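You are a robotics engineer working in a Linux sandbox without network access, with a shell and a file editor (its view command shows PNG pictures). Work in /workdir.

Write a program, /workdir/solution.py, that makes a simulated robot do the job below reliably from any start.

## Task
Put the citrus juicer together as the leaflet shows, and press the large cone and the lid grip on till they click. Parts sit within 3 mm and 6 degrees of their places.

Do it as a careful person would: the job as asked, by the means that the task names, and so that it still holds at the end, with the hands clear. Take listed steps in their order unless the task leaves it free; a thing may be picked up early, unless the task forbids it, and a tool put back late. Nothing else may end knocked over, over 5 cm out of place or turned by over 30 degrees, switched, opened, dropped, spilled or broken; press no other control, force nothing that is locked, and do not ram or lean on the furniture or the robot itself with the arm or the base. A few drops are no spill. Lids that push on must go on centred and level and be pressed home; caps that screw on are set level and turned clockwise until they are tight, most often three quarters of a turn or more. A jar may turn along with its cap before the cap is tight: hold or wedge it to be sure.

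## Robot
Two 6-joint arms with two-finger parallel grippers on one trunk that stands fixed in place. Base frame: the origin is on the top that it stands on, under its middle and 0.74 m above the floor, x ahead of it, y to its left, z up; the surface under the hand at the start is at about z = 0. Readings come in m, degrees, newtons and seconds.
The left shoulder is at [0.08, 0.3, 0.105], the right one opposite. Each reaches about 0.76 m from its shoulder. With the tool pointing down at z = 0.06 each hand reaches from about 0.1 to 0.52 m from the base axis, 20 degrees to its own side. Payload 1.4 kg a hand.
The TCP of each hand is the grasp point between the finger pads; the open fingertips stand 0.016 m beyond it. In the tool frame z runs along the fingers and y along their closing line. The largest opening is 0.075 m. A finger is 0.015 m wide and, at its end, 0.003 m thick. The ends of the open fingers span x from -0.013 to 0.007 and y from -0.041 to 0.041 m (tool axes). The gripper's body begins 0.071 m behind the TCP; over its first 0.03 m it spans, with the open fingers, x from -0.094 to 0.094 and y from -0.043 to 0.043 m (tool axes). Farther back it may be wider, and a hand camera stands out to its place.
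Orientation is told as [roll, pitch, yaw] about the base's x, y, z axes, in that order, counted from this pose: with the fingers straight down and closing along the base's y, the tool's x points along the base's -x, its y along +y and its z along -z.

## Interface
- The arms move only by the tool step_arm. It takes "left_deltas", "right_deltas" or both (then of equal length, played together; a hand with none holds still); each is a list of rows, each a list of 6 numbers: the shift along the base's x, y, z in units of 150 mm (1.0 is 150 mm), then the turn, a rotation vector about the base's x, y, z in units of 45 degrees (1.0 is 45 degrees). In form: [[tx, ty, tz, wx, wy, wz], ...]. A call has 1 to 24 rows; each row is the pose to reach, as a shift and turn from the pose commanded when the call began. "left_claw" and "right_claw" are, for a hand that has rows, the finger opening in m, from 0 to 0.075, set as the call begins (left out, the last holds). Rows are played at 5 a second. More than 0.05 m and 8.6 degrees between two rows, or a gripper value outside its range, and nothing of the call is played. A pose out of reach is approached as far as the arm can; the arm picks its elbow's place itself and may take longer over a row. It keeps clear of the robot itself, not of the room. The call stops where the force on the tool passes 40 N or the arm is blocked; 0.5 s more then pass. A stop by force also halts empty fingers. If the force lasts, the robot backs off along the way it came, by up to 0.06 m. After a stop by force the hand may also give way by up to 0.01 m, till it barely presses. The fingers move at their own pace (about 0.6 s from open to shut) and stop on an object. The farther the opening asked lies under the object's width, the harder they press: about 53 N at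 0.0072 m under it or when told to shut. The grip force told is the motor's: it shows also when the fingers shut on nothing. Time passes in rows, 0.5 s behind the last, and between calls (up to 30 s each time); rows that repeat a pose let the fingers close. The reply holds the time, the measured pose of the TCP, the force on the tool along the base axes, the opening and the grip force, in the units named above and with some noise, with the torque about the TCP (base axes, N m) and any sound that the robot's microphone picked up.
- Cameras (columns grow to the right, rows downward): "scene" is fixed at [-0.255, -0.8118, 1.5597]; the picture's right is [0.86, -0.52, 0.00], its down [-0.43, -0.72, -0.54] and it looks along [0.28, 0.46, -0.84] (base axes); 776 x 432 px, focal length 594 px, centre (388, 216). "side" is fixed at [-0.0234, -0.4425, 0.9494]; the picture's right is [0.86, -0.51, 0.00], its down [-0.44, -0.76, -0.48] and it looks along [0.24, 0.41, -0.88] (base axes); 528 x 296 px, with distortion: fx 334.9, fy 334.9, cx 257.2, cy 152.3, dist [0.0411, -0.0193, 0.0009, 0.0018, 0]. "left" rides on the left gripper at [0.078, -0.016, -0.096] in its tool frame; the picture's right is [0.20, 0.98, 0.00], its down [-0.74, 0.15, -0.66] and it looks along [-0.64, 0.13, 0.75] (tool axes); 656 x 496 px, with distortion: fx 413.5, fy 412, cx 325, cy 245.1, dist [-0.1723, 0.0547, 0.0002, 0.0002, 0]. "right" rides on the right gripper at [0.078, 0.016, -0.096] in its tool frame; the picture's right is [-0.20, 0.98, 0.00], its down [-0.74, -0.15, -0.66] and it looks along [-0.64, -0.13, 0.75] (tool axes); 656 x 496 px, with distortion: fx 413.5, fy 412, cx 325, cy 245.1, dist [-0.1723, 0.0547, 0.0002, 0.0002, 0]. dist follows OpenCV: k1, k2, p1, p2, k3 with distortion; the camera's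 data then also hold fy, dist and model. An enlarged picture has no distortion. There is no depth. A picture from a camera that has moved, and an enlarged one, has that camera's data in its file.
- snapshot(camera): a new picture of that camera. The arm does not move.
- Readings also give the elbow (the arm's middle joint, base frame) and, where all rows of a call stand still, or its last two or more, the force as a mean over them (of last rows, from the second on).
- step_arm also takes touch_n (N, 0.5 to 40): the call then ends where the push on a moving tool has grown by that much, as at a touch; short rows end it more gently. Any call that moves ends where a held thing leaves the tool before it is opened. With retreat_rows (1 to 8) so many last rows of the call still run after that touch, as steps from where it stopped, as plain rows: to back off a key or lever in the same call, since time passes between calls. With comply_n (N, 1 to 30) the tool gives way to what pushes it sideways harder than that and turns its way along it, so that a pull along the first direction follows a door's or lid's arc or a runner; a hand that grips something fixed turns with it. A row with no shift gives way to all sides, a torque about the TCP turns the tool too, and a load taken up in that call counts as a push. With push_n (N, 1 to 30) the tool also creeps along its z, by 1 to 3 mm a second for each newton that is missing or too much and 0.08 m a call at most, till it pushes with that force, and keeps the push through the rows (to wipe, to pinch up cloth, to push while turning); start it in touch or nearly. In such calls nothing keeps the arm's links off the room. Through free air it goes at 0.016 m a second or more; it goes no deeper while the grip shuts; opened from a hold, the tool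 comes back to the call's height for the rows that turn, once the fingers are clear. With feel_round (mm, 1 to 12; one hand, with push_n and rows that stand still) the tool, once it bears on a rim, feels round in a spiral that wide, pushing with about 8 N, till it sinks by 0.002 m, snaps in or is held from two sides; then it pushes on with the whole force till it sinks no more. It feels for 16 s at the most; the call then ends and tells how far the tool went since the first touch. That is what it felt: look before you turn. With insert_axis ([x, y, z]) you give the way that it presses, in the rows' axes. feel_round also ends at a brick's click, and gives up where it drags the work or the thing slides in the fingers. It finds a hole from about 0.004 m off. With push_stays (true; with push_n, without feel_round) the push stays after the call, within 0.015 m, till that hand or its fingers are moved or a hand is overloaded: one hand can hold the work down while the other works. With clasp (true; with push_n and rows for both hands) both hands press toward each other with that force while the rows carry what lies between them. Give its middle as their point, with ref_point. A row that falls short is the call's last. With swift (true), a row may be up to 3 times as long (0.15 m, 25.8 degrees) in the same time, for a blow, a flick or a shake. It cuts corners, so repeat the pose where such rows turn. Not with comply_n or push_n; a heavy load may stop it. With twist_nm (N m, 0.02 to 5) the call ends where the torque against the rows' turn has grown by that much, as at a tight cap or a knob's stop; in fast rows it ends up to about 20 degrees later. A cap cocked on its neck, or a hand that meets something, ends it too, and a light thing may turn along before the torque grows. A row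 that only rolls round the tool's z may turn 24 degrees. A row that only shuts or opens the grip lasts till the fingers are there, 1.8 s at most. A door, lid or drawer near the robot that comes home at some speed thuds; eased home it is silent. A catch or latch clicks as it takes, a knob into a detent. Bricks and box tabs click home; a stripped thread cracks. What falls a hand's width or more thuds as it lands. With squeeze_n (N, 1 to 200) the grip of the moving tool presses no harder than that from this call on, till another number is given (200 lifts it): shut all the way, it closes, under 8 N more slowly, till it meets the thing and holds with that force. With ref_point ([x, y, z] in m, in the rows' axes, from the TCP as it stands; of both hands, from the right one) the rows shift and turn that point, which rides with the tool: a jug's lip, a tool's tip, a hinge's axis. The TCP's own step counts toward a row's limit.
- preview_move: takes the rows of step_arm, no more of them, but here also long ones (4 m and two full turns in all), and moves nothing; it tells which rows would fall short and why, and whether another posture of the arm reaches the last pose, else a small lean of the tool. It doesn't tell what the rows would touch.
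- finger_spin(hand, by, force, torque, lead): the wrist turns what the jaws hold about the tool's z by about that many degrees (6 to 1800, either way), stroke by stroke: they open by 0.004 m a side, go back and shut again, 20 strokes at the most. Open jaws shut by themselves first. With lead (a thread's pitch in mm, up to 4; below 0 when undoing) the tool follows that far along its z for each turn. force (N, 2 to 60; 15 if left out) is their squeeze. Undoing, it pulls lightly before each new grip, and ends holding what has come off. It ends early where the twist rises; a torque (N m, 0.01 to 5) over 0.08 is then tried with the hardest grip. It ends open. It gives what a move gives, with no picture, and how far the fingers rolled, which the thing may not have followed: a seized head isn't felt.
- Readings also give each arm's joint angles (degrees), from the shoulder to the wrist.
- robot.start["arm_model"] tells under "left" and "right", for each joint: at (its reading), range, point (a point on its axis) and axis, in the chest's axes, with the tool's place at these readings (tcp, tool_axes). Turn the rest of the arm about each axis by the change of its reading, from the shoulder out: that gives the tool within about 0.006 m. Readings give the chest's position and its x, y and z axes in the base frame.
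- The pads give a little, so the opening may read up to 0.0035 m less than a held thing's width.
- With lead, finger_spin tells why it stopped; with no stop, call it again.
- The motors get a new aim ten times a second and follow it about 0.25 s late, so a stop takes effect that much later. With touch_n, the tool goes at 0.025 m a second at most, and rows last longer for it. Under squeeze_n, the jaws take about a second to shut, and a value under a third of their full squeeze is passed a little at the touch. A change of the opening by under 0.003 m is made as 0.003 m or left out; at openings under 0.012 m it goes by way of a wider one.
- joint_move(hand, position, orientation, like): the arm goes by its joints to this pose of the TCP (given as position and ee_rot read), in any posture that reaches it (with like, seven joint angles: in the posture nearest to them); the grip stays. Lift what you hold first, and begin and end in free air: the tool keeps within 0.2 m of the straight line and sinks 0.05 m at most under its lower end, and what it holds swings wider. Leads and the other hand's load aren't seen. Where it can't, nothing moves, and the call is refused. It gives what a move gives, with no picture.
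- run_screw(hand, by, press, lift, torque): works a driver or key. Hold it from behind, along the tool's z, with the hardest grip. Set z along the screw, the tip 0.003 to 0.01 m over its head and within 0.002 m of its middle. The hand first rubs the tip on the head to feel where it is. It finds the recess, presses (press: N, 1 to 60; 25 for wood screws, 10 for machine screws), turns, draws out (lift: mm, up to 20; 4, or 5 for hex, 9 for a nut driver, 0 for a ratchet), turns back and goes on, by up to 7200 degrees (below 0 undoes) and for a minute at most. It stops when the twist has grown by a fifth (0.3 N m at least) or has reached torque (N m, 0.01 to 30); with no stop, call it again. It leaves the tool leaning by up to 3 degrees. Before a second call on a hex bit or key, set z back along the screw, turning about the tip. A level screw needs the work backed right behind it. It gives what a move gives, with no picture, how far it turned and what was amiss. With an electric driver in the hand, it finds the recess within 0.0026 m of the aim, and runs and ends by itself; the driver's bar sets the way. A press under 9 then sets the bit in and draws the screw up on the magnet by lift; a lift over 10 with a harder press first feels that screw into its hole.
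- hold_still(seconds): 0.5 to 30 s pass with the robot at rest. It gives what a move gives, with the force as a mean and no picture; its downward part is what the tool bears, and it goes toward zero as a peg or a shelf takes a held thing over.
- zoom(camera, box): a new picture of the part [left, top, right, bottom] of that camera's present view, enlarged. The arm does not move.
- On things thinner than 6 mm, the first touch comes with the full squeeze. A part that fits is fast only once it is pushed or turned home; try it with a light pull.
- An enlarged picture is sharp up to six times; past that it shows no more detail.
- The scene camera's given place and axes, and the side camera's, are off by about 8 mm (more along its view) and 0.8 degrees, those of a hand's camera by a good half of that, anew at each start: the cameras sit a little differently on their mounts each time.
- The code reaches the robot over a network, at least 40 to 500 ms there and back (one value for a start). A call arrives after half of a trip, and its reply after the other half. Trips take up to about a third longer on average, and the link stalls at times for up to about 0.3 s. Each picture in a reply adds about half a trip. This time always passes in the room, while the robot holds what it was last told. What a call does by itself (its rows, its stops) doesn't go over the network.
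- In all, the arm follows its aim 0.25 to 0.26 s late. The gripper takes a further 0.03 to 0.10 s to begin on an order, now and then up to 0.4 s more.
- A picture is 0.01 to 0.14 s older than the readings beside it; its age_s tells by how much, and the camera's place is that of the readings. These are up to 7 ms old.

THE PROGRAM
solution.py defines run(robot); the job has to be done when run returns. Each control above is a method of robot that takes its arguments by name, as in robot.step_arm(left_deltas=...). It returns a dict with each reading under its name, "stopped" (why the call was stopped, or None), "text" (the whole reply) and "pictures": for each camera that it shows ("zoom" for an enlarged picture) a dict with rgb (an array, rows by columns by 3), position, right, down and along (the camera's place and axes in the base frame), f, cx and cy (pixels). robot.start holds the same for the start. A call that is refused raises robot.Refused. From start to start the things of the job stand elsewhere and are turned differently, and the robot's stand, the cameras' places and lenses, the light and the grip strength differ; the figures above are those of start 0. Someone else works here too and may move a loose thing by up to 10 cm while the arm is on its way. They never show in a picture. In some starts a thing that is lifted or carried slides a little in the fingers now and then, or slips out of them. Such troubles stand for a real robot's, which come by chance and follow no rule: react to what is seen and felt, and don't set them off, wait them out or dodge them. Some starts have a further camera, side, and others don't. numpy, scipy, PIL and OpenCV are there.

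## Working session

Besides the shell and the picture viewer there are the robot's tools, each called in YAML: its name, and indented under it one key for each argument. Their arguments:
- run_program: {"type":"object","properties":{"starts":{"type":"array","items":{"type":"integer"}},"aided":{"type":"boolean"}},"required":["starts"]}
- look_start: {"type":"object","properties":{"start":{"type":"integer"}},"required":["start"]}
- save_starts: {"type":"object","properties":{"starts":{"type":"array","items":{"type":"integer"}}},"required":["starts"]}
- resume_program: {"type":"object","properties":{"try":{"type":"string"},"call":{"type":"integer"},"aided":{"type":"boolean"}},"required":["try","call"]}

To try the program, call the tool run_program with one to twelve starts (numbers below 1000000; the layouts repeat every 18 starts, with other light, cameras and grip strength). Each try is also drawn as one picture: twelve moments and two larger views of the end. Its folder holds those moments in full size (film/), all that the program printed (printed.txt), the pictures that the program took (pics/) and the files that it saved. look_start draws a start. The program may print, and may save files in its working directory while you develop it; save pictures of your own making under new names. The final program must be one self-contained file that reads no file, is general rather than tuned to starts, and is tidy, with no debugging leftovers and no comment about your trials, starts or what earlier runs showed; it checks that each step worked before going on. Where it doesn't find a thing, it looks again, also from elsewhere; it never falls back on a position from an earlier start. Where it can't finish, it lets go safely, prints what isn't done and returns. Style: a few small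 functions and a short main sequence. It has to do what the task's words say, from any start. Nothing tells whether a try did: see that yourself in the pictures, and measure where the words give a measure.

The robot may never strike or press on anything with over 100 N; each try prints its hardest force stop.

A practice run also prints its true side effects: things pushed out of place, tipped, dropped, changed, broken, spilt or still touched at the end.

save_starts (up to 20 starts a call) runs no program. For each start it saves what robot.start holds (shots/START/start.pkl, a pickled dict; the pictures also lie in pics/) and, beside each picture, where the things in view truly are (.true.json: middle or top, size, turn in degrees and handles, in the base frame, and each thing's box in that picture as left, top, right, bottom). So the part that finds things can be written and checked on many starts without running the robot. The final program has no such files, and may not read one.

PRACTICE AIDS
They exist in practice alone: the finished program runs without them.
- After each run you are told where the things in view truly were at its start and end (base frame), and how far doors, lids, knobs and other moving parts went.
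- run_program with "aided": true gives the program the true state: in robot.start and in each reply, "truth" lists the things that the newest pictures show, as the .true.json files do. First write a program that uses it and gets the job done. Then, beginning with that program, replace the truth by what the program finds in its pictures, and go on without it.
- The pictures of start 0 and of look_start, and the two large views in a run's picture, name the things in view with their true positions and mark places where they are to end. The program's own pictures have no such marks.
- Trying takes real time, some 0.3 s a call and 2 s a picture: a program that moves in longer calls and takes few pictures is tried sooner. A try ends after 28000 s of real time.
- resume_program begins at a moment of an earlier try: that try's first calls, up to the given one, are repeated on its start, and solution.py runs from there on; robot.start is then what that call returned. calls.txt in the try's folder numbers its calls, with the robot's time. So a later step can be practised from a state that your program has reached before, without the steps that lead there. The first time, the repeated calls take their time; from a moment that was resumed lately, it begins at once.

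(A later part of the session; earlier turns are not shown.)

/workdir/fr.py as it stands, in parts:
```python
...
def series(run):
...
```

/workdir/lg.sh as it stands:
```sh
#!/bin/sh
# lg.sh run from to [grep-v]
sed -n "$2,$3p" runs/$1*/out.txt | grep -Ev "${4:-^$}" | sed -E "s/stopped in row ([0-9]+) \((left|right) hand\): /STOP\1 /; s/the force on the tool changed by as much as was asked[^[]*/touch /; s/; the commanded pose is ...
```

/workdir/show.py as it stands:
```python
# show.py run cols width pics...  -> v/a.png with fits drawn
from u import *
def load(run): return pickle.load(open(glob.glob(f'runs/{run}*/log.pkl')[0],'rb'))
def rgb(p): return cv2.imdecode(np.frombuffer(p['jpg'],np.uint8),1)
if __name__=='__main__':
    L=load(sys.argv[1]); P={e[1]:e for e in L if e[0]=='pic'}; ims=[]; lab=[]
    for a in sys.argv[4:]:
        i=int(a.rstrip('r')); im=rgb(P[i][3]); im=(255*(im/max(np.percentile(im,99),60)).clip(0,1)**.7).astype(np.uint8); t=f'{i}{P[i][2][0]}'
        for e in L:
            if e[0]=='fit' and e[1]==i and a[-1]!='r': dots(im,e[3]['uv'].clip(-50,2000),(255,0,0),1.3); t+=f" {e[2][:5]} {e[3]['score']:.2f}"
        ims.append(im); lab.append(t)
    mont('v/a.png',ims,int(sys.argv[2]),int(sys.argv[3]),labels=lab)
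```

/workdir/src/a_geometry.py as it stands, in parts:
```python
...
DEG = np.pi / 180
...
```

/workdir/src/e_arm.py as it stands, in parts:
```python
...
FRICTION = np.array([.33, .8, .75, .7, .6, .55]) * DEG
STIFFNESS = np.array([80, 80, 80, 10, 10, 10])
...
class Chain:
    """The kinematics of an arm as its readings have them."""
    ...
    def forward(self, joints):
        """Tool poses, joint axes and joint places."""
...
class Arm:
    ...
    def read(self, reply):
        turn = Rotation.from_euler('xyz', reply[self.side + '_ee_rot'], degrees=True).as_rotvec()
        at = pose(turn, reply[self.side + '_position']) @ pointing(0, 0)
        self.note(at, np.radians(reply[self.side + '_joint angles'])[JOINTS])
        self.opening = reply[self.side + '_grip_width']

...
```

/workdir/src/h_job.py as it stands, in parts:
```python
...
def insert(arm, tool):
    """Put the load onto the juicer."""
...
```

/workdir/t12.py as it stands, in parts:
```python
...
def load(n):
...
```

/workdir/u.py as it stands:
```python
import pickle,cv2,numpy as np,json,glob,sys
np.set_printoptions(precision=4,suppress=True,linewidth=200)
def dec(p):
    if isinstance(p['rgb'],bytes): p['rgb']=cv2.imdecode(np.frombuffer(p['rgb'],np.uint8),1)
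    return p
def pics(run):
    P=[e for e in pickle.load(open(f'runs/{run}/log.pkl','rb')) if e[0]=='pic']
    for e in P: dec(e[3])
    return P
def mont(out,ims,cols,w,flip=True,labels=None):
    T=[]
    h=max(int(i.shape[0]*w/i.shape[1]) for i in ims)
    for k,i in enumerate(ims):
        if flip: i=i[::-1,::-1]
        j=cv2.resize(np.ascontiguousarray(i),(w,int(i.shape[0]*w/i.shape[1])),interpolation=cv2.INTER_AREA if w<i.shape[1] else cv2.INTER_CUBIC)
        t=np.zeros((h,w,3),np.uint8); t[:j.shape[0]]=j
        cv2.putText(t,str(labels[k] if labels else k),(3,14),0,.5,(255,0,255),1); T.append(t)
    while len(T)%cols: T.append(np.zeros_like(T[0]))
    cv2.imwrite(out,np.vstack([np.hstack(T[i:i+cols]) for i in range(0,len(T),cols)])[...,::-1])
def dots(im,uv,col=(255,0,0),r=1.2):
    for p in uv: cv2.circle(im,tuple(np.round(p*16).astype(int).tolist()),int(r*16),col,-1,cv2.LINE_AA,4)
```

```bash
cd /workdir; grep -v '^#' runs/015_start15/out.txt | cut -c1-150 | sed -n '120,400p' | grep -v '^   p[0-9]* s ' | head -70; n=$(grep -n '== plan jug' runs/015_start15/out.txt | cut -d: -f1); W=150 ./lg.sh 015_start15 $n $((n+62))
```

```text
   detect scene small cone False False
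   p42 r lid grip: NO 0.39 n159 inn [ 8.3  3.3 -1.6] 0.9 sd 3.8 err [12.7  1.1 -1.3] tilt 27.1/0
   detect right small cone False False
   detect scene small cone False False
   p47 l collar: ok 0.92 n135 inn [-0.  -0.3  0.5] 0.1 sd 2.8 err [ 8.  -0.7  1. ] tilt 179.1/0
   p47 l large cone: ok 0.87 n113 inn [-0.4  2.   0.8] 0.4 sd 1.6 err [8.3 1.2 0.9] tilt 0.3/0
   detect left small cone False False
   detect scene small cone False False
   p52 r lid: ok 0.54 n384 inn [ 3.6 -3.1  1.6] 0.6 sd 2.9 err [ 7.8 -0.8  3.5] tilt 0.2/0
   p52 r lid grip: ok 0.57 n161 inn [0.1 0.6 0.5] 0.4 sd 1.3 err [12.2  1.6 -0.9] tilt 27.1/0
   detect right small cone False False
   detect scene small cone False False
   p57 l motor base: ok 0.70 n200 inn [-1.5  0.5  1. ] 0.9 sd 2.9 err [ 8.  -0.7  2.9] tilt 0.1/0 true [0. 0. 0.]
   p57 l collar: ok 0.92 n135 inn [-0.5 -1.   0.4] 0.0 sd 1.2 err [ 8.6 -0.1  1. ] tilt 179.1/0
   p57 l pulp disc: ok 0.86 n121 inn [-0.1 -0.1 -0.2] 0.1 sd 0.9 err [  8.1  -0.6 -12.3] tilt 179.5/0
   p57 l lid: ok 0.50 n477 inn [-1.3 -1.6  0.6] 0.7 sd 1.1 err [ 7.5 -0.9  3.3] tilt 0.1/0
   p57 l lid grip: NO 0.33 n221 inn [-1.8  1.9 -1.7] 0.2 sd 1.1 err [11.9  1.6 -1.1] tilt 27.1/0
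   p57 l holder: ok 0.63 n128 inn [0.2 0.5 0.1] 0.6 sd 0.8 err [ 7.6 -0.4  2.2] tilt 1.0/0
   p57 l small cone: ok 0.85 n187 inn [0. 0. 0.] 0.0 sd 100.3 err [ 6.5 -9.5 -3.5] tilt 0.3/0
   detect left small cone False 0.85
   p58 r jug: ok 0.50 n461 inn [ 5.1  4.  -5.7] 0.8 sd 4.1 err [ 6.8 -2.   3.7] tilt 0.3/0
   p59 r handle: ok 0.56 n50 inn [ 0.1 -0.8  0.1] 0.7 sd 1.4  yaw 97.9/97.0
   p60 r drive shaft: NO 0.36 n128 inn [ -4.6   2.6 -14.6] 0.8 sd 6.3 err [ 7.5 -0.4  2.3] tilt 1.0/0 yaw 3.4/-87.0
   p61 r drive shaft: ok 0.66 n113 inn [-5.9 -0.8  4.2] 2.2 sd 6.3 err [12.8 -0.4  0.6] tilt 2.0/0 yaw 32.3/-87.0
== plan drive shaft 1.06 left tilts 24.1 25.1
== pick left drive shaft 
   p62 l drive shaft: ok 0.84 n112 inn [ 1.4  0.4 -4.4] 1.6 sd 3.3 err [11.4 -0.4  1.8] tilt 0.6/0 yaw 32.7/-87.0
   p63 l drive shaft: ok 0.79 n109 inn [ 0.5 -0.3 -1.6] 0.4 sd 1.6 err [11.1 -0.4  2. ] tilt 0.6/0 yaw 33.1/-87.0
   p64 l drive shaft: ok 0.79 n109 inn [-0.2  0.7 -1.6] 0.1 sd 1.5 err [10.7 -0.5  2.5] tilt 0.5/0 yaw 33.4/-87.0
   p65 l drive shaft: ok 0.79 n95 inn [ 0.6  0.6 -1.5] 1.4 sd 3.0 err [10.5  0.4  3. ] tilt 0.1/0 yaw 34.5/-86.0
== insert left 
   p66 r motor base: ok 0.82 n134 inn [-0.2 -0.8 -0.7] 0.2 sd 2.2 err [ 7.9 -0.2  3. ] tilt 0.1/0 true [0. 0. 0.]
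   p67 l socket: ok 0.58 n253 inn [-0.5 -0.1 -0.6] 0.6 sd 2.0  yaw 39.6/-21.0
   p67 l drive shaft: ok 0.73 n96 inn [ 0.   0.7 -1.3] 1.9 sd 6.3 err [8.2 0.1 3.9] tilt 1.4/1 true [-1.   3.  91.5] yaw -19.4/-141.0
   p68 r socket: ok 0.68 n274 inn [ 0.2  0.5 -0.8] 0.4 sd 0.7  yaw 39.6/-21.0
   p68 r drive shaft: ok 0.72 n74 inn [0.8 1.  5.4] 1.9 sd 1.8 err [7.9 0.4 3.6] tilt 0.3/1 true [-1.   3.  91.5] yaw -19.7/-141.0
== line_up left
   p69 l socket: ok 0.59 n238 inn [ 0.   0.2 -0.2] 0.4 sd 0.9  yaw 39.6/-21.0
   p69 l drive shaft: ok 0.72 n94 inn [-0.   0.1  0.1] 0.5 sd 1.5 err [7.9 0.3 3.6] tilt 0.3/1 true [-1.   3.  91.5] yaw -19.3/-141.0
   p70 r socket: ok 0.68 n274 inn [ 0.1  0.4 -1. ] 0.5 sd 0.6  yaw 39.6/-21.0
   p70 r drive shaft: ok 0.66 n77 inn [ 0.1 -0.1  0.6] 0.2 sd 1.1 err [7.8 0.3 3.6] tilt 0.4/1 true [-1.   3.  91.5] yaw -19.4/-141.0
   p71 l socket: ok 0.64 n251 inn [ 0.5  2.  -2.6] 0.9 sd 1.1  yaw 39.6/-21.0
   p71 l drive shaft: ok 0.75 n95 inn [-0.   0.1  0.3] 0.5 sd 1.5 err [ 7.2 -0.3  3.7] tilt 0.1/0 true [ 1.   0.  76.5] yaw -20.3/-142.0
   p72 r socket: ok 0.64 n244 inn [ 0.2  1.2 -1.5] 1.0 sd 0.6  yaw 39.6/-21.0
   p72 r drive shaft: ok 0.73 n70 inn [0.7 4.6 4.4] 0.8 sd 1.0 err [ 7.3 -0.4  3.7] tilt 0.3/0 true [ 1.   0.  76.5] yaw -20.6/-142.0
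== lower left
   p73 l socket: ok 0.68 n247 inn [ 1.9  0.9 -2.8] 0.4 sd 1.4  yaw 39.6/-21.0
   p73 l drive shaft: ok 0.68 n77 inn [-0.1  0.8  0.2] 2.5 sd 0.6 err [ 8.1 -1.3  2.1] tilt 1.2/1 true [ 0.   1.  54.5] yaw -20.2/-142.0
   p74 r socket: ok 0.63 n241 inn [ 0.1  0.7 -1.9] 0.4 sd 0.6  yaw 39.6/-21.0
   p74 r drive shaft: ok 0.71 n54 inn [2.1 4.5 2.9] 0.4 sd 0.9 err [ 7.4 -0.6  2.7] tilt 1.2/1 true [ 0.   1.  54.5] yaw -20.4/-142.0
== release left motor base 
   p75 l socket: ok 0.55 n105 inn [ 1.3  1.7 -4. ] 1.2 sd 1.7  yaw 39.6/-21.0
   p75 l drive shaft: ok 0.69 n109 inn [ 0.1 -1.3  1.1] 0.7 sd 2.8 err [ 7.8 -0.2  3.1] tilt 1.1/1 true [ 0.   0.  54.5] yaw -20.1/-142.0
   p76 r socket: ok 0.64 n241 inn [-0.   0.8 -1.9] 0.5 sd 0.5  yaw 39.6/-21.0
   p76 r drive shaft: ok 0.70 n108 inn [ 0.4 -1.4  4.6] 3.7 sd 1.4 err [7.5 0.2 3.3] tilt 0.8/1 true [ 0.   0.  54.5] yaw -20.5/-142.0
== plan jug 0.95 left tilts 35.3 35.1
== pick left jug 
   p77 l jug: ok 0.61 n326 inn [0.9 0.6 6.4] 0.2 sd 2.3 err [ 6.6 -0.6  2.5] tilt 0.2/0
   p78 l jug: ok 0.57 n356 inn [ 0.2 -0.3  1.6] 0.3 sd 1.1 err [ 6.7 -0.3  2.2] tilt 0.2/0
   p79 l jug: ok 0.47 n396 inn [-0.5  0.5 -0.9] 0.2 sd 1.4 err [ 6.7 -0.5  2.4] tilt 0.2/0
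   p80 l jug: ok 0.44 n389 inn [ 0.3  0.4 -1.2] 0.3 sd 2.6 err [ 6.6 -0.7  3.6] tilt 1.9/2
== insert left 
   p81 r motor base: ok 0.80 n79 inn [ 0.  -2.3 -1.6] 0.4 sd 2.4 err [ 7.5 -0.3  3. ] tilt 0.2/0 true [0. 0. 0.]
   p82 l drive shaft: NO 0.26 n82 inn [-0.3  1.5 -0.5] 0.6 sd 1.8 err [7.2 0.1 3.4] tilt 0.8/1 true [ 0.   0.  54.5] yaw -20.5/-142.0
   p82 l jug: ok 0.43 n389 inn [ 0.1 -0.1 -0.2] 0.2 sd 5.5 err [6.4 0.7 4.6] tilt 2.2/3 true [ -5.    2.7 170.2]
   p83 r drive shaft: ok 0.57 n111 inn [ 0.2 -0.3  2.5] 0.4 sd 0.8 err [7.2 0.2 3.6] tilt 0.8/1 true [ 0.   0.  54.5] yaw -20.5/-142.0
   p83 r jug: ok 0.37 n338 inn [-1.  -0.1 -1.3] 0.6 sd 1.7 err [ 6.5 -0.   4.2] tilt 2.4/3 true [ -5.    2.7 170.2]
== line_up left
   p84 l drive shaft: NO 0.25 n81 inn [-0.8  0.5 -0.1] 0.7 sd 1.2 err [7.1 0.2 3.6] tilt 0.8/1 true [ 0.   0.  54.5] yaw -20.5/-142.0
   p84 l jug: ok 0.43 n386 inn [ 0.   0.  -0.4] 0.2 sd 1.4 err [6.3 0.  4.3] tilt 2.2/3 true [ -5.    2.7 170.2]
== plan jug 0.95 left tilts 35.3 35.1
#133 t259 r n19 [295.7 -388.6 315.9] F [0 1 -2] w 75.0 
== pick left jug 
#134 t264 l n16 [348.6 228.9 202.1] F [1 0 2] w 53.9 
#135 t268 l n16 [228.3 363.5 133.3] F [0 -1 2] w 53.9 
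 p77 l jug: ok 0.61 n326 inn [0.9 0.6 6.4] 0.2 sd 2.3 err [6.6 -0.6 2.5] tilt 0.2/0
#137 t269 l n3 [228.6 364.4 118.9] F [0 -1 3] w 53.9 
 p78 l jug: ok 0.57 n356 inn [0.2 -0.3 1.6] 0.3 sd 1.1 err [6.7 -0.3 2.2] tilt 0.2/0
#139 t272 l n8 [227.3 365 65.7] F [0 -1 2] w 53.9 
 p79 l jug: ok 0.47 n396 inn [-0.5 0.5 -0.9] 0.2 sd 1.4 err [6.7 -0.5 2.4] tilt 0.2/0
#141 t274 l n2 [229.2 364.9 65.9] F [1 1 2] w 53.9 
#142 t275 l n2 [227.7 364.3 61.2] F [1 0 2] w 53.9 
#143 t276 l n2 [229.4 364.3 62.9] F [0 0 -2] w 53.9 
#144 t278 l n6 [229.2 364.7 62.9] F [1 0 1] w 34.7 
#145 t281 l n10 [226.4 364.9 122.3] F [-2 -1 -5] w 34.7 
 p80 l jug: ok 0.44 n389 inn [0.3 0.4 -1.2] 0.3 sd 2.6 err [6.6 -0.7 3.6] tilt 1.9/2
== insert left 
#147 t286 l n17 [486 346.7 224] F [-5 -1 -6] w 34.7 
#148 t290 l n17 [381.9 13.7 227.1] F [-2 2 -4] w 34.7 load [-7.2 4.2 172.3] [1.7 -1.2] 
#149 t295 r n19 [273.7 -86.5 282.9] F [0 -1 2] w 75.0 
 p81 r motor base: ok 0.80 n79 inn [0 -2.3 -1.6] 0.4 sd 2.4 err [7.5 -0.3 3] tilt 0.2/0 true [0 0 0.]
 p82 l drive shaft: NO 0.26 n82 inn [-0.3 1.5 -0.5] 0.6 sd 1.8 err [7.2 0.1 3.4] tilt 0.8/1 true [0 0 54.5] yaw -20.5/-142.0
 p82 l jug: ok 0.43 n389 inn [0.1 -0.1 -0.2] 0.2 sd 5.5 err [6.4 0.7 4.6] tilt 2.2/3 true [-5 2.7 170.2]
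 p83 r drive shaft: ok 0.57 n111 inn [0.2 -0.3 2.5] 0.4 sd 0.8 err [7.2 0.2 3.6] tilt 0.8/1 true [0 0 54.5] yaw -20.5/-142.0
 p83 r jug: ok 0.37 n338 inn [-1 -0.1 -1.3] 0.6 sd 1.7 err [6.5 -0 4.2] tilt 2.4/3 true [-5 2.7 170.2]
== line_up left
 p84 l drive shaft: NO 0.25 n81 inn [-0.8 0.5 -0.1] 0.7 sd 1.2 err [7.1 0.2 3.6] tilt 0.8/1 true [0 0 54.5] yaw -20.5/-142.0
 p84 l jug: ok 0.43 n386 inn [0 0 -0.4] 0.2 sd 1.4 err [6.3 0 4.3] tilt 2.2/3 true [-5 2.7 170.2]
 p85 r drive shaft: ok 0.55 n110 inn [0 -0.5 2.5] 0.0 sd 0.7 err [7.1 0.3 3.6] tilt 0.9/1 true [0 0 54.5] yaw -20.5/-142.0
 p85 r jug: ok 0.38 n336 inn [-0.3 -0.1 -0.5] 0.5 sd 1.1 err [6.3 -0.1 4.1] tilt 2.4/3 true [-5 2.7 170.2]
#155 t299 l n2 [384.3 15.3 208.1] F [4 -4 1] w 34.7 load [-5.3 6.9 153] [2.6 -2.6] 
#156 t301 l n4 [382.8 13.8 211.2] F [2 -2 0] w 34.7 load [-6.3 4.9 156.1] [1.9 -2] 
#157 t302 l n3 [383.8 15.2 214.1] F [1 0 -3] w 34.7 load [-5 5.7 159.1] [1.7 -1.5] 
#158 t303 l n3 [383.1 14.3 214.3] F [1 -1 -3] w 34.7 load [-5.7 5 159.3] [1.6 -1.6] 
#159 t305 l n3 [384.3 15.1 215.3] F [0 0 -5] w 34.7 load [-4.3 5.5 160.3] [1.5 -1.4] 
#160 t306 l n3 [383.4 13.5 216.4] F [0 0 -5] w 34.7 load [-5.1 3.8 161.4] [1.3 -1.3] 
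#161 t307 l n3 [385 14.8 216.7] F [2 -2 -2] w 34.7 load [-3.4 5 161.7] [1.3 -1.2] 
 p86 l drive shaft: NO 0.26 n84 inn [2.2 -1.1 -1] 1.3 sd 1.4 err [7.1 0.3 3.6] tilt 0.9/0 true [0 0 54.5] yaw -20.5/-141.0
 p86 l jug: ok 0.42 n387 inn [0 0 -0.3] 0.2 sd 1.3 err [7.6 2 5.6] tilt 1.3/2 true [-3 2.7 159.2]
 p87 r drive shaft: NO 0.50 n112 inn [-1 -0.1 2.2] 0.8 sd 0.6 err [7.1 0.3 3.6] tilt 0.9/0 true [0 0 54.5] yaw -20.5/-141.0
 p87 r jug: ok 0.39 n337 inn [-1.5 -1.3 -2.8] 0.5 sd 1.2 err [7.3 0.6 4.1] tilt 1.6/2 true [-3 2.7 159.2]
#164 t310 l n2 [384.4 13.9 215.6] F [3 -4 0] w 34.7 load [-3.8 3.7 160.3] [1.3 -1.2] 
#165 t311 l n2 [382.6 16.2 210.1] F [4 -2 1] w 34.7 load [-6.1 6.7 154.8] [1.9 -1.8] 
#166 t312 l n3 [382.9 16.2 211.1] F [0 1 -4] w 34.7 load [-5.6 6.7 155.8] [1.8 -1.8] 
#167 t313 l n3 [383 15.6 211.6] F [0 0 -3] w 34.7 load [-5.5 5.9 156.4] [1.7 -1.6] 
#168 t315 l n3 [383.6 15.8 212.1] F [1 -1 -3] w 34.7 load [-4.8 6 156.9] [1.6 -1.6] 
#169 t316 l n3 [383.5 13.5 215.1] F [1 0 -5] w 34.7 load [-4.7 3.4 159.8] [1.3 -1.2] 
#170 t318 l n2 [385 14.7 215.8] F [-1 0 -5] w 34.7 load [-3 4.5 160.6] [1.1 -1.2] 
== lower left
#171 t319 l n6 [382 14.6 189.9] F [5 -2 1] w 34.7 load [-6.7 5.4 134.6] [1.9 -2] 
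#172 t322 l n7 [382.9 16.4 165.8] F [4 -3 1] w 34.7 load [-5.9 7.1 110.5] [2 -1.9] 
#173 t324 l n7 [382.4 14 141.8] F [4 -3 -1] w 34.7 load [-6 4.4 86.5] [1.4 -1.5] 
#174 t326 l n7 [385.7 13.9 130.6] F [0 -2 3] w 34.7 load [-1.5 2.7 75.6] [0 0.1] 
#175 t328 l n6 [386.9 10.3 113.9] F [1 0 0] w 34.7 load [-0.4 -0.8 58.8] [-0 -0.1] 
#176 t330 l n5 [388.6 10.9 109.8] F [1 0 8] w 34.7 load [1.3 -0.5 54.7] [-0.1 0.2] 
#177 t331 l n4 [387.6 9.7 109.7] F [0 0 8] w 34.7 load [0.6 -1.9 54.7] [-0.5 0.5] 
 p88 l drive shaft: ok 0.61 n94 inn [-0.9 3.2 -4.8] 1.7 sd 1.5 err [5.9 0.3 3.7] tilt 0.8/0 true [1 0 54.5] yaw -19.6/-141.0
 p88 l jug: ok 0.42 n273 inn [0.3 -0.1 -1] 0.7 sd 0.5 err [8.2 -1.2 1.8] tilt 0.6/0 true [0 0.7 55.2]
 p89 r drive shaft: NO 0.00 n3 inn [0 0 0.] 0.0 sd 0.6 err [6 0.4 3.7] tilt 0.8/0 true [1 0 54.5] yaw -19.6/-141.0
 p89 r jug: ok 0.41 n225 inn [1.4 1.2 1.5] 0.2 sd 1.4 err [7.9 -0.3 3.4] tilt 0.7/0 true [0 0.7 55.2]
#180 t333 l n2 [388.2 11 111.8] F [1 -1 0] w 34.7 load [0.9 -0 57] [-0.5 0.4] 
== release left motor base 
#181 t335 l n6 [388.2 11.1 111.9] F [0 0 1] w 54.9 
```

```bash
cd /workdir; cat fr.py; python fr.py 015_start15 134 181
```

```text
import sys,pickle,glob
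exec(''.join(open(f).read() for f in sorted(glob.glob('src/[a-e]_*.py'))))
np.set_printoptions(precision=2,suppress=True,linewidth=200)
def series(run):
    L=pickle.load(open(glob.glob(f'runs/{run}*/log.pkl')[0],'rb')); st=L[0][1]; out=[]
    ch={s:Chain(st,s) for s in('left','right')}
    def rd(r,s):
        at=pose(Rotation.from_euler('xyz',r[s+'_ee_rot'],degrees=True).as_rotvec(),r[s+'_position'])@pointing(0,0)
        return at,ch[s].solve(at,np.radians(r[s+'_joint angles'])[JOINTS])[0]
    cmd={s:rd(st,s)[0] for s in ch}; q={s:rd(st,s)[1] for s in ch}; qc=dict(q)
    for e in L:
        if e[0]!='call' or e[2]=='zoom': continue
        k,r=e[3],e[4]
        for s in ch:
            at,qn=rd(r,s)
            if s+'_deltas' in k:
                rows=np.array(k[s+'_deltas'])*np.repeat([.15,45*DEG],3)
                new=changed(cmd[s],rows[-1])
                if r['stopped']: new=at
                c=ch[s].solve(new,qn)[0]
                out.append(dict(n=e[1],s=s,c0=qc[s],c1=c,q0=q[s],q1=qn,rows=len(rows),stop=r['stopped'],t=r['t'],k=k,F=r[s+'_wrist_force'],text=r['text']))
                cmd[s],qc[s]=new,c
            q[s]=qn
    return out
if __name__=='__main__':
  for o in series(sys.argv[1])[int(sys.argv[2]):int(sys.argv[3])]:
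    print(o['n'],o['s'][0],o['rows'],'dc',(o['c1']-o['c0'])/DEG,'dq',(o['q1']-o['q0'])/DEG,'d0',(o['c0']-o['q0'])/DEG,'d1',(o['c1']-o['q1'])/DEG,'STOP' if o['stop'] else '')
```

```bash
cd /workdir; cat > /tmp/a.py <<'E'
import os; os.chdir('/workdir'); import sys; sys.path.insert(0,'.')
from fr import *
np.set_printoptions(precision=1)
for o in series('015_start15'):
    if 134<=o['n']<=181 and o['s']=='left': print(o['n'],'q',o['q1']/DEG,'dq',(o['q1']-o['q0'])/DEG,'lead',(o['c1']-o['q1'])/DEG,o['F'])
E
python /tmp/a.py; python show.py 015_start15 3 520 82 83 86 87 88 89
```

```text
134 q [17.  -6.8 95.1 68.1 98.8 18.1] dq [-23.3 -32.2  37.2  -3.9  15.5  26.9] lead [-0.4 -0.7  0.7 -1.2  1.   1.2] [1.0, -0.5, 2.2]
135 q [ -6.8 -39.2 131.9  63.4 114.5  45.6] dq [-23.7 -32.4  36.8  -4.7  15.8  27.5] lead [ 0.  -0.4  1.1 -0.8  1.1  1.2] [0.1, -1.3, 2.0]
137 q [ -7.8 -39.8 135.3  59.9 114.5  44.8] dq [-1.  -0.6  3.4 -3.4 -0.1 -0.9] lead [-0.2 -0.3  1.  -0.9  0.2 -0.3] [0.4, -1.0, 2.6]
139 q [ -8.2 -39.5 147.   49.  114.1  43.9] dq [ -0.5   0.3  11.7 -11.   -0.3  -0.9] lead [-0.3  0.2  0.8 -1.2 -0.4 -0.4] [0.1, -1.4, 2.2]
141 q [ -8.1 -40.5 147.6  48.  114.   43.8] dq [ 0.1 -1.   0.6 -1.  -0.1 -0.1] lead [ 0.2 -0.3  1.1 -1.1 -0.5  0.6] [1.3, 1.0, 2.3]
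142 q [ -8.  -40.  148.2  47.7 114.1  44.4] dq [ 0.2  0.6  0.7 -0.3  0.2  0.5] lead [ 0.4  0.7  0.8 -1.1  0.4  0.5] [0.9, -0.5, 1.9]
143 q [ -7.9 -40.6 148.3  47.3 114.   44.1] dq [ 0.  -0.7  0.1 -0.4 -0.1 -0.3] lead [ 0.4  0.  -1.1 -0.7 -0.2 -0.4] [0.2, 0.0, -1.6]
144 q [ -8.  -40.6 148.3  47.3 114.1  44. ] dq [-0.1  0.  -0.   0.   0.  -0.1] lead [ 0.1 -0.   0.  -0.  -0.   0.1] [0.7, 0.0, 0.9]
145 q [ -8.1 -38.8 133.8  61.7 114.   44.1] dq [ -0.1   1.8 -14.5  14.4  -0.    0.1] lead [ 0.5  0.2 -1.8  0.8  0.6  0.5] [-1.5, -0.8, -4.8]
147 q [-7.4 16.3 67.1 63.9 86.9  1.1] dq [  0.7  55.1 -66.6   2.3 -27.1 -43. ] lead [-0.2  0.4 -1.6 -0.6 -0.5 -0.6] [-5.4, -1.4, -6.0]
148 q [40.9 16.4 66.4 64.4 86.4  0.8] dq [48.3  0.1 -0.8  0.4 -0.5 -0.3] lead [ 0.2  0.3 -0.8 -1.1 -0.  -0.3] [-2.0, 2.4, -4.0]
155 q [40.6 16.2 70.7 61.4 86.6  0.2] dq [-0.3 -0.2  4.4 -3.   0.2 -0.6] lead [-0.3 -2.5  0.7 -2.9  0.6 -0.4] [4.5, -4.2, 0.9]
156 q [40.9 15.4 71.4 60.6 86.7  0.2] dq [ 0.3 -0.8  0.7 -0.8  0.1  0.1] lead [ 0.1 -2.  -0.6 -2.1  0.6  0.6] [1.9, -1.8, -0.1]
157 q [40.6 15.  71.3 60.5 86.6  0.4] dq [-0.3 -0.4 -0.  -0.1 -0.1  0.2] lead [-0.3 -1.7 -1.5 -2.   0.2  0.5] [0.6, -0.5, -3.1]
158 q [40.8 15.1 71.2 60.6 86.6  0.2] dq [ 0.2  0.1 -0.1  0.1  0.  -0.3] lead [ 0.  -1.7 -1.6 -2.   0.5 -0.4] [1.1, -1.3, -3.4]
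159 q [40.6 15.1 71.1 60.5 86.6  0.3] dq [-0.2 -0.  -0.1 -0.1  0.   0.2] lead [-0.3 -1.7 -1.5 -2.   0.4  0.5] [-0.4, 0.1, -4.6]
160 q [40.8 15.  71.  60.5 86.6  0.3] dq [ 0.2 -0.  -0.1 -0.  -0.  -0.1] lead [ 0.2 -1.6 -1.4 -2.   0.3  0.1] [0.2, -0.2, -5.4]
161 q [40.6 15.  71.  60.4 86.6  0.3] dq [-0.3 -0.  -0.  -0.1  0.   0. ] lead [-0.2 -1.6 -1.4 -1.9  0.6  0.2] [1.9, -2.3, -2.5]
164 q [40.5 14.9 71.1 60.3 86.5  0.3] dq [-0.1 -0.1  0.1 -0.1 -0.1 -0. ] lead [-0.3 -1.9  0.3 -2.2  0.1  0.2] [2.7, -3.7, -0.3]
165 q [40.5 14.8 72.2 60.2 86.6  0.2] dq [-0.  -0.1  1.1 -0.1  0.1 -0. ] lead [-0.3 -1.8 -0.2 -2.1  0.6 -0.2] [4.1, -2.5, 1.2]
166 q [40.5 14.8 72.  60.3 86.6  0.2] dq [ 0.   0.  -0.2  0.1  0.  -0.1] lead [-0.1 -1.8 -1.5 -2.2  0.6 -0.4] [-0.2, 0.9, -4.3]
167 q [40.5 14.7 72.  60.1 86.6  0.3] dq [ 0.  -0.1  0.1 -0.2 -0.   0.1] lead [ 0.  -1.7 -1.8 -2.   0.2  0.2] [0.5, -0.4, -3.2]
168 q [40.4 14.8 71.9 60.1 86.5  0.2] dq [-0.1  0.  -0.1 -0.  -0.  -0.1] lead [-0.  -1.7 -1.7 -2.   0.1 -0.3] [1.1, -1.1, -3.1]
169 q [40.7 14.8 71.4 60.1 86.6  0.2] dq [ 0.3  0.  -0.5 -0.   0.   0. ] lead [ 0.1 -1.7 -1.2 -2.   0.5 -0.1] [0.8, 0.2, -4.8]
170 q [40.5 14.8 71.2 60.1 86.7  0.2] dq [-0.2  0.  -0.2  0.   0.1 -0. ] lead [-0.3 -1.8 -1.  -2.   0.4 -0.4] [-1.2, -0.4, -4.6]
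171 q [40.8 13.7 78.4 55.2 86.7  0.4] dq [ 0.3 -1.1  7.1 -4.9  0.1  0.1] lead [ 0.1 -2.   0.2 -2.3  0.4  0.5] [5.4, -2.0, 1.2]
172 q [40.5 12.8 85.1 49.5 86.4  0.2] dq [-0.3 -0.9  6.7 -5.7 -0.3 -0.2] lead [-0.2 -2.1  0.7 -2.8 -0.5 -0.4] [4.1, -3.3, 0.9]
173 q [40.9 12.1 91.7 42.8 86.7  0.4] dq [ 0.4 -0.7  6.6 -6.6  0.3  0.2] lead [ 0.1 -1.7  0.1 -1.7  0.5  0.4] [4.5, -2.9, -1.1]
174 q [40.5 11.  96.5 37.1 86.4  0.3] dq [-0.4 -1.2  4.8 -5.7 -0.3 -0.1] lead [-0.1 -0.4  0.5 -1.4 -0.5 -0.5] [0.5, -1.6, 3.4]
175 q [40.9 12.1 98.9 33.7 86.6  0.3] dq [ 0.4  1.1  2.4 -3.5  0.2  0. ] lead [ 0.2  0.6  0.3 -0.4  0.6  0.6] [0.7, -0.1, 0.1]
176 q [40.6 12.2 99.8 32.5 86.5  0.3] dq [-0.3  0.1  0.9 -1.2 -0.2  0. ] lead [-0.2  0.9  2.  -1.9 -0.6  0. ] [0.6, -0.3, 8.5]
177 q [ 40.9  11.8 100.5  31.6  86.7   0.5] dq [ 0.3 -0.4  0.7 -0.8  0.2  0.1] lead [ 0.2  1.5  1.6 -1.3  0.6  0.5] [0.3, 0.0, 8.3]
180 q [ 40.8  11.8 100.5  31.7  86.5   0.4] dq [-0.1 -0.1 -0.   0.  -0.2 -0.1] lead [ 0.1  0.1  0.2 -0.2  0.2  0.1] [1.3, -1.2, 0.5]
181 q [ 40.8  11.7 100.5  31.7  86.6   0.5] dq [ 0.  -0.   0.   0.   0.1  0.1] lead [-0.   0.  -0.  -0.  -0.1 -0.1] [-0.1, -0.5, 0.7]
```

View /workdir/v/a.png

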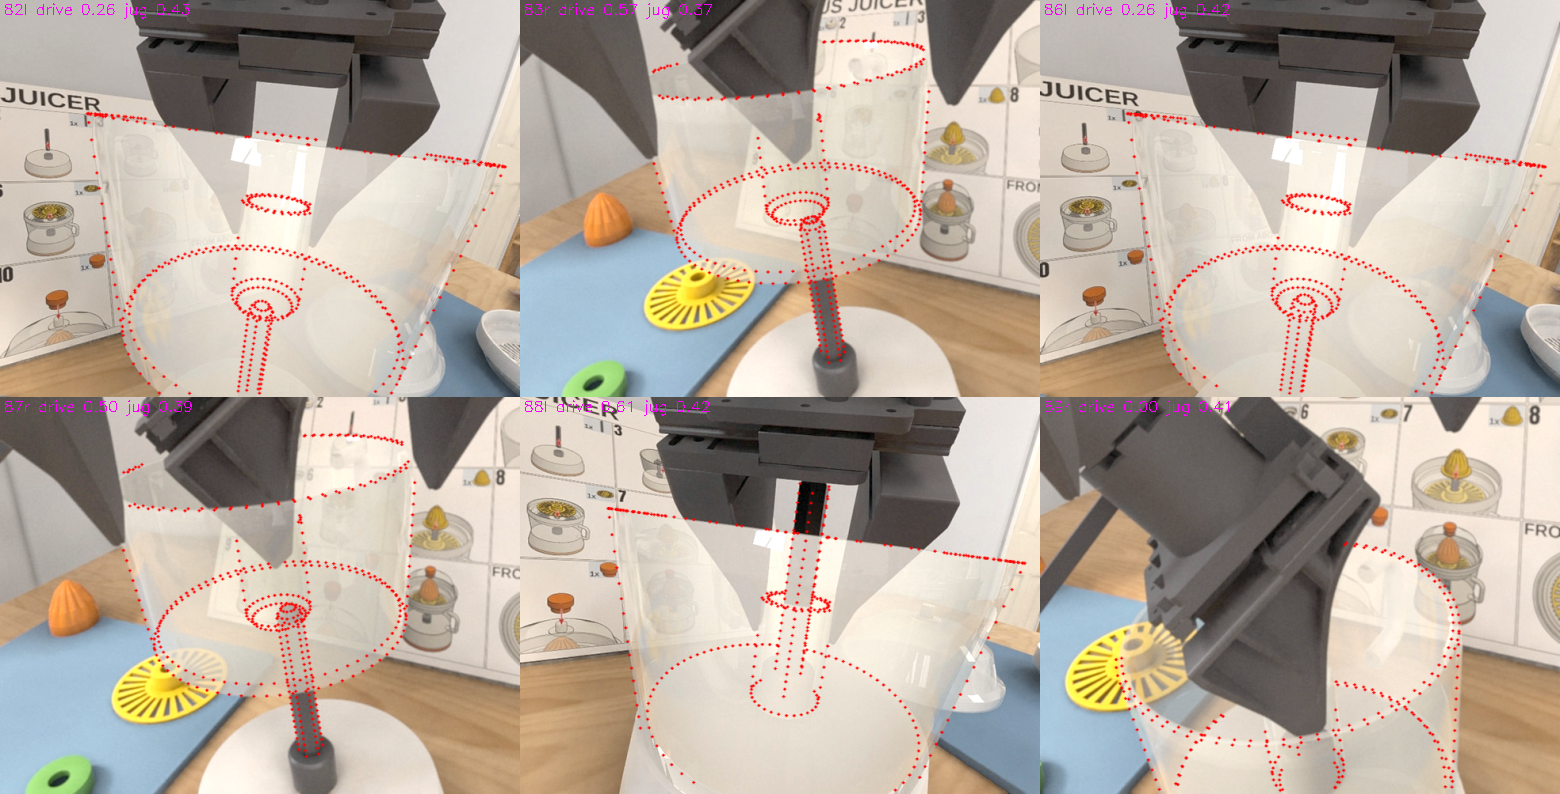

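```bash
cd /workdir; cat > t14.py <<'E'
from fr import *
import re
res={}
for run in sys.argv[1:]:
    txt=open(f'runs/{run}/out.txt').read().split('\n'); held={}; cur=None; name=None
    for l in txt:
        if l.startswith('== pick'): name=' '.join(l.split()[3:])
        if l.startswith('== insert'): cur=(l.split()[2],name)
        if l.startswith(('== lower','!!')): cur=None
        m=re.match(r'#(\d+)',l)
        if m and cur: held[int(m[1])]=cur
    L=pickle.load(open(f'runs/{run}/log.pkl','rb')); ch={s:Chain(L[0][1],s) for s in('left','right')}
    for o in series(run):
        if o['n'] in held and held[o['n']][0]==o['s'] and not o['stop']:
            at,ax,pt=ch[o['s']].forward(o['q1']); lever=np.cross(ax,at[:3,3]-pt)@Z
            dq=o['q1']-o['q0']; d=o['c1']-o['q1']
            for j in (1,2,3):
                if abs(dq[j])>.5*DEG: res.setdefault(held[o['n']][1],[]).append((j,np.sign(dq[j]),(d[j]-np.sign(dq[j])*FRICTION[j])*STIFFNESS[j]/lever[j]))
for k,r in res.items():
    r=np.array(r); print(k,*[f"j{j+1}{'+-'[s<0]} {np.median(r[(r[:,0]==j)&(r[:,1]==s),2]):.1f}({((r[:,0]==j)&(r[:,1]==s)).sum()})" for j in (1,2,3) for s in (1,-1) if ((r[:,0]==j)&(r[:,1]==s)).any()])
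E
python t14.py 015_start15 015_start13 011_start15 011_start13 009_start12; tail -n 12 runs/015_start15/out.txt | head -0; n=$(grep -n '== plan collar' runs/015_start15/out.txt | cut -d: -f1); W=150 ./lg.sh 015_start15 $n $((n+22))
```

```text
drive shaft j2+ -0.4(4) j2- 0.8(2) j3+ 0.5(10) j3- -0.9(7) j4+ 0.1(5) j4- 0.4(7)
jug j2+ 0.6(2) j2- 4.3(1) j3+ 2.1(6) j3- 1.8(5) j4+ 2.3(2) j4- 3.5(4)
collar j2+ 2.7(2) j3+ -62.6(2) j3- -83.9(3) j4+ 25.2(2) j4- 24.6(2)
strainer j2+ 1.4(1) j3+ -0.1(2) j3- 0.7(1) j4+ 1.2(1) j4- 1.3(1)
pulp disc j2+ -11.3(1) j2- 10.3(1) j3+ -50.1(2) j3- -54.7(2) j4+ 17.0(2) j4- 17.6(2)
large cone j2+ 2.8(4) j2- 7.1(1) j3+ -66.1(2) j3- -57.2(5) j4+ 20.3(4) j4- 25.2(2)
drive shaft cpu 14 j2+ 2.6(7) j2- -0.2(8) j3+ -28.1(10) j3- -26.1(6) j4+ -8.1(4) j4- -8.2(10)
jug cpu 19 j2+ -202.5(6) j2- -237.2(9) j3+ 223.7(12) j3- 211.4(8) j4+ 88.3(5) j4- -36.0(13)
collar cpu 29 j2+ -382.4(3) j2- -390.0(3) j3+ 269.4(10) j3- 241.1(7) j4+ 100.9(3) j4- -76.3(9)
strainer cpu 38 j2+ -0.7(3) j2- 1.9(6) j3+ 0.1(9) j3- -0.6(5) j4+ -0.1(6) j4- 0.1(7)
pulp disc cpu 45 j2+ -372.3(7) j2- -386.1(3) j3+ 288.2(12) j3- 240.8(8) j4+ -55.9(3) j4- -77.3(12)
== plan collar 0.0 left tilts 0.8 179.8
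#185 t347 r n19 [295.5 -388.6 316.8] F [0 2 -2] w 75.0 
== pick left collar 
#186 t353 l n24 [339.1 197.7 51.7] F [-1 0 2] w 64.8 
 p92 l collar: ok 0.90 n131 inn [0.7 -0.1 -0.1] 0.4 sd 1.7 err [7.8 0.2 1.5] tilt 179.2/0
#188 t354 l n3 [338 198.6 39.6] F [0 0 1] w 64.8 
 p93 l collar: ok 0.89 n131 inn [0.2 0.3 0.2] 0.2 sd 0.8 err [7.8 0.2 1.5] tilt 179.2/0
#190 t356 l n3 [338.6 198.6 28.6] F [-1 -1 2] w 64.8 
 p94 l collar: ok 0.81 n131 inn [0.2 0.1 -0.2] 0.4 sd 0.8 err [7.8 0.2 1.5] tilt 179.2/0
#192 t358 l n2 [339.1 198.8 26.6] F [-1 -2 6] w 64.8 
#193 t360 l n6 [339.4 199.1 26.9] F [2 -1 1] w 44.0 
#194 t361 l n5 [337.9 199.9 53.8] F [0 -1 -1] w 44.0 
 p95 l collar: ok 0.76 n100 inn [0.4 0.5 0.2] 0.9 sd 2.1 err [6.4 0 3.1] tilt 179.0/1
== insert left 
!! SETBACK no way is free
Traceback (most recent call last):
 File "solution.py", line 1396, in run
 try: _run(robot)
 ~~~~^^^^^^^
 File "solution.py", line 1307, in run
 insert(arm, put)
 ~~~~~~^^^^^^^^^^
 File "solution.py", line 1338, in new
```

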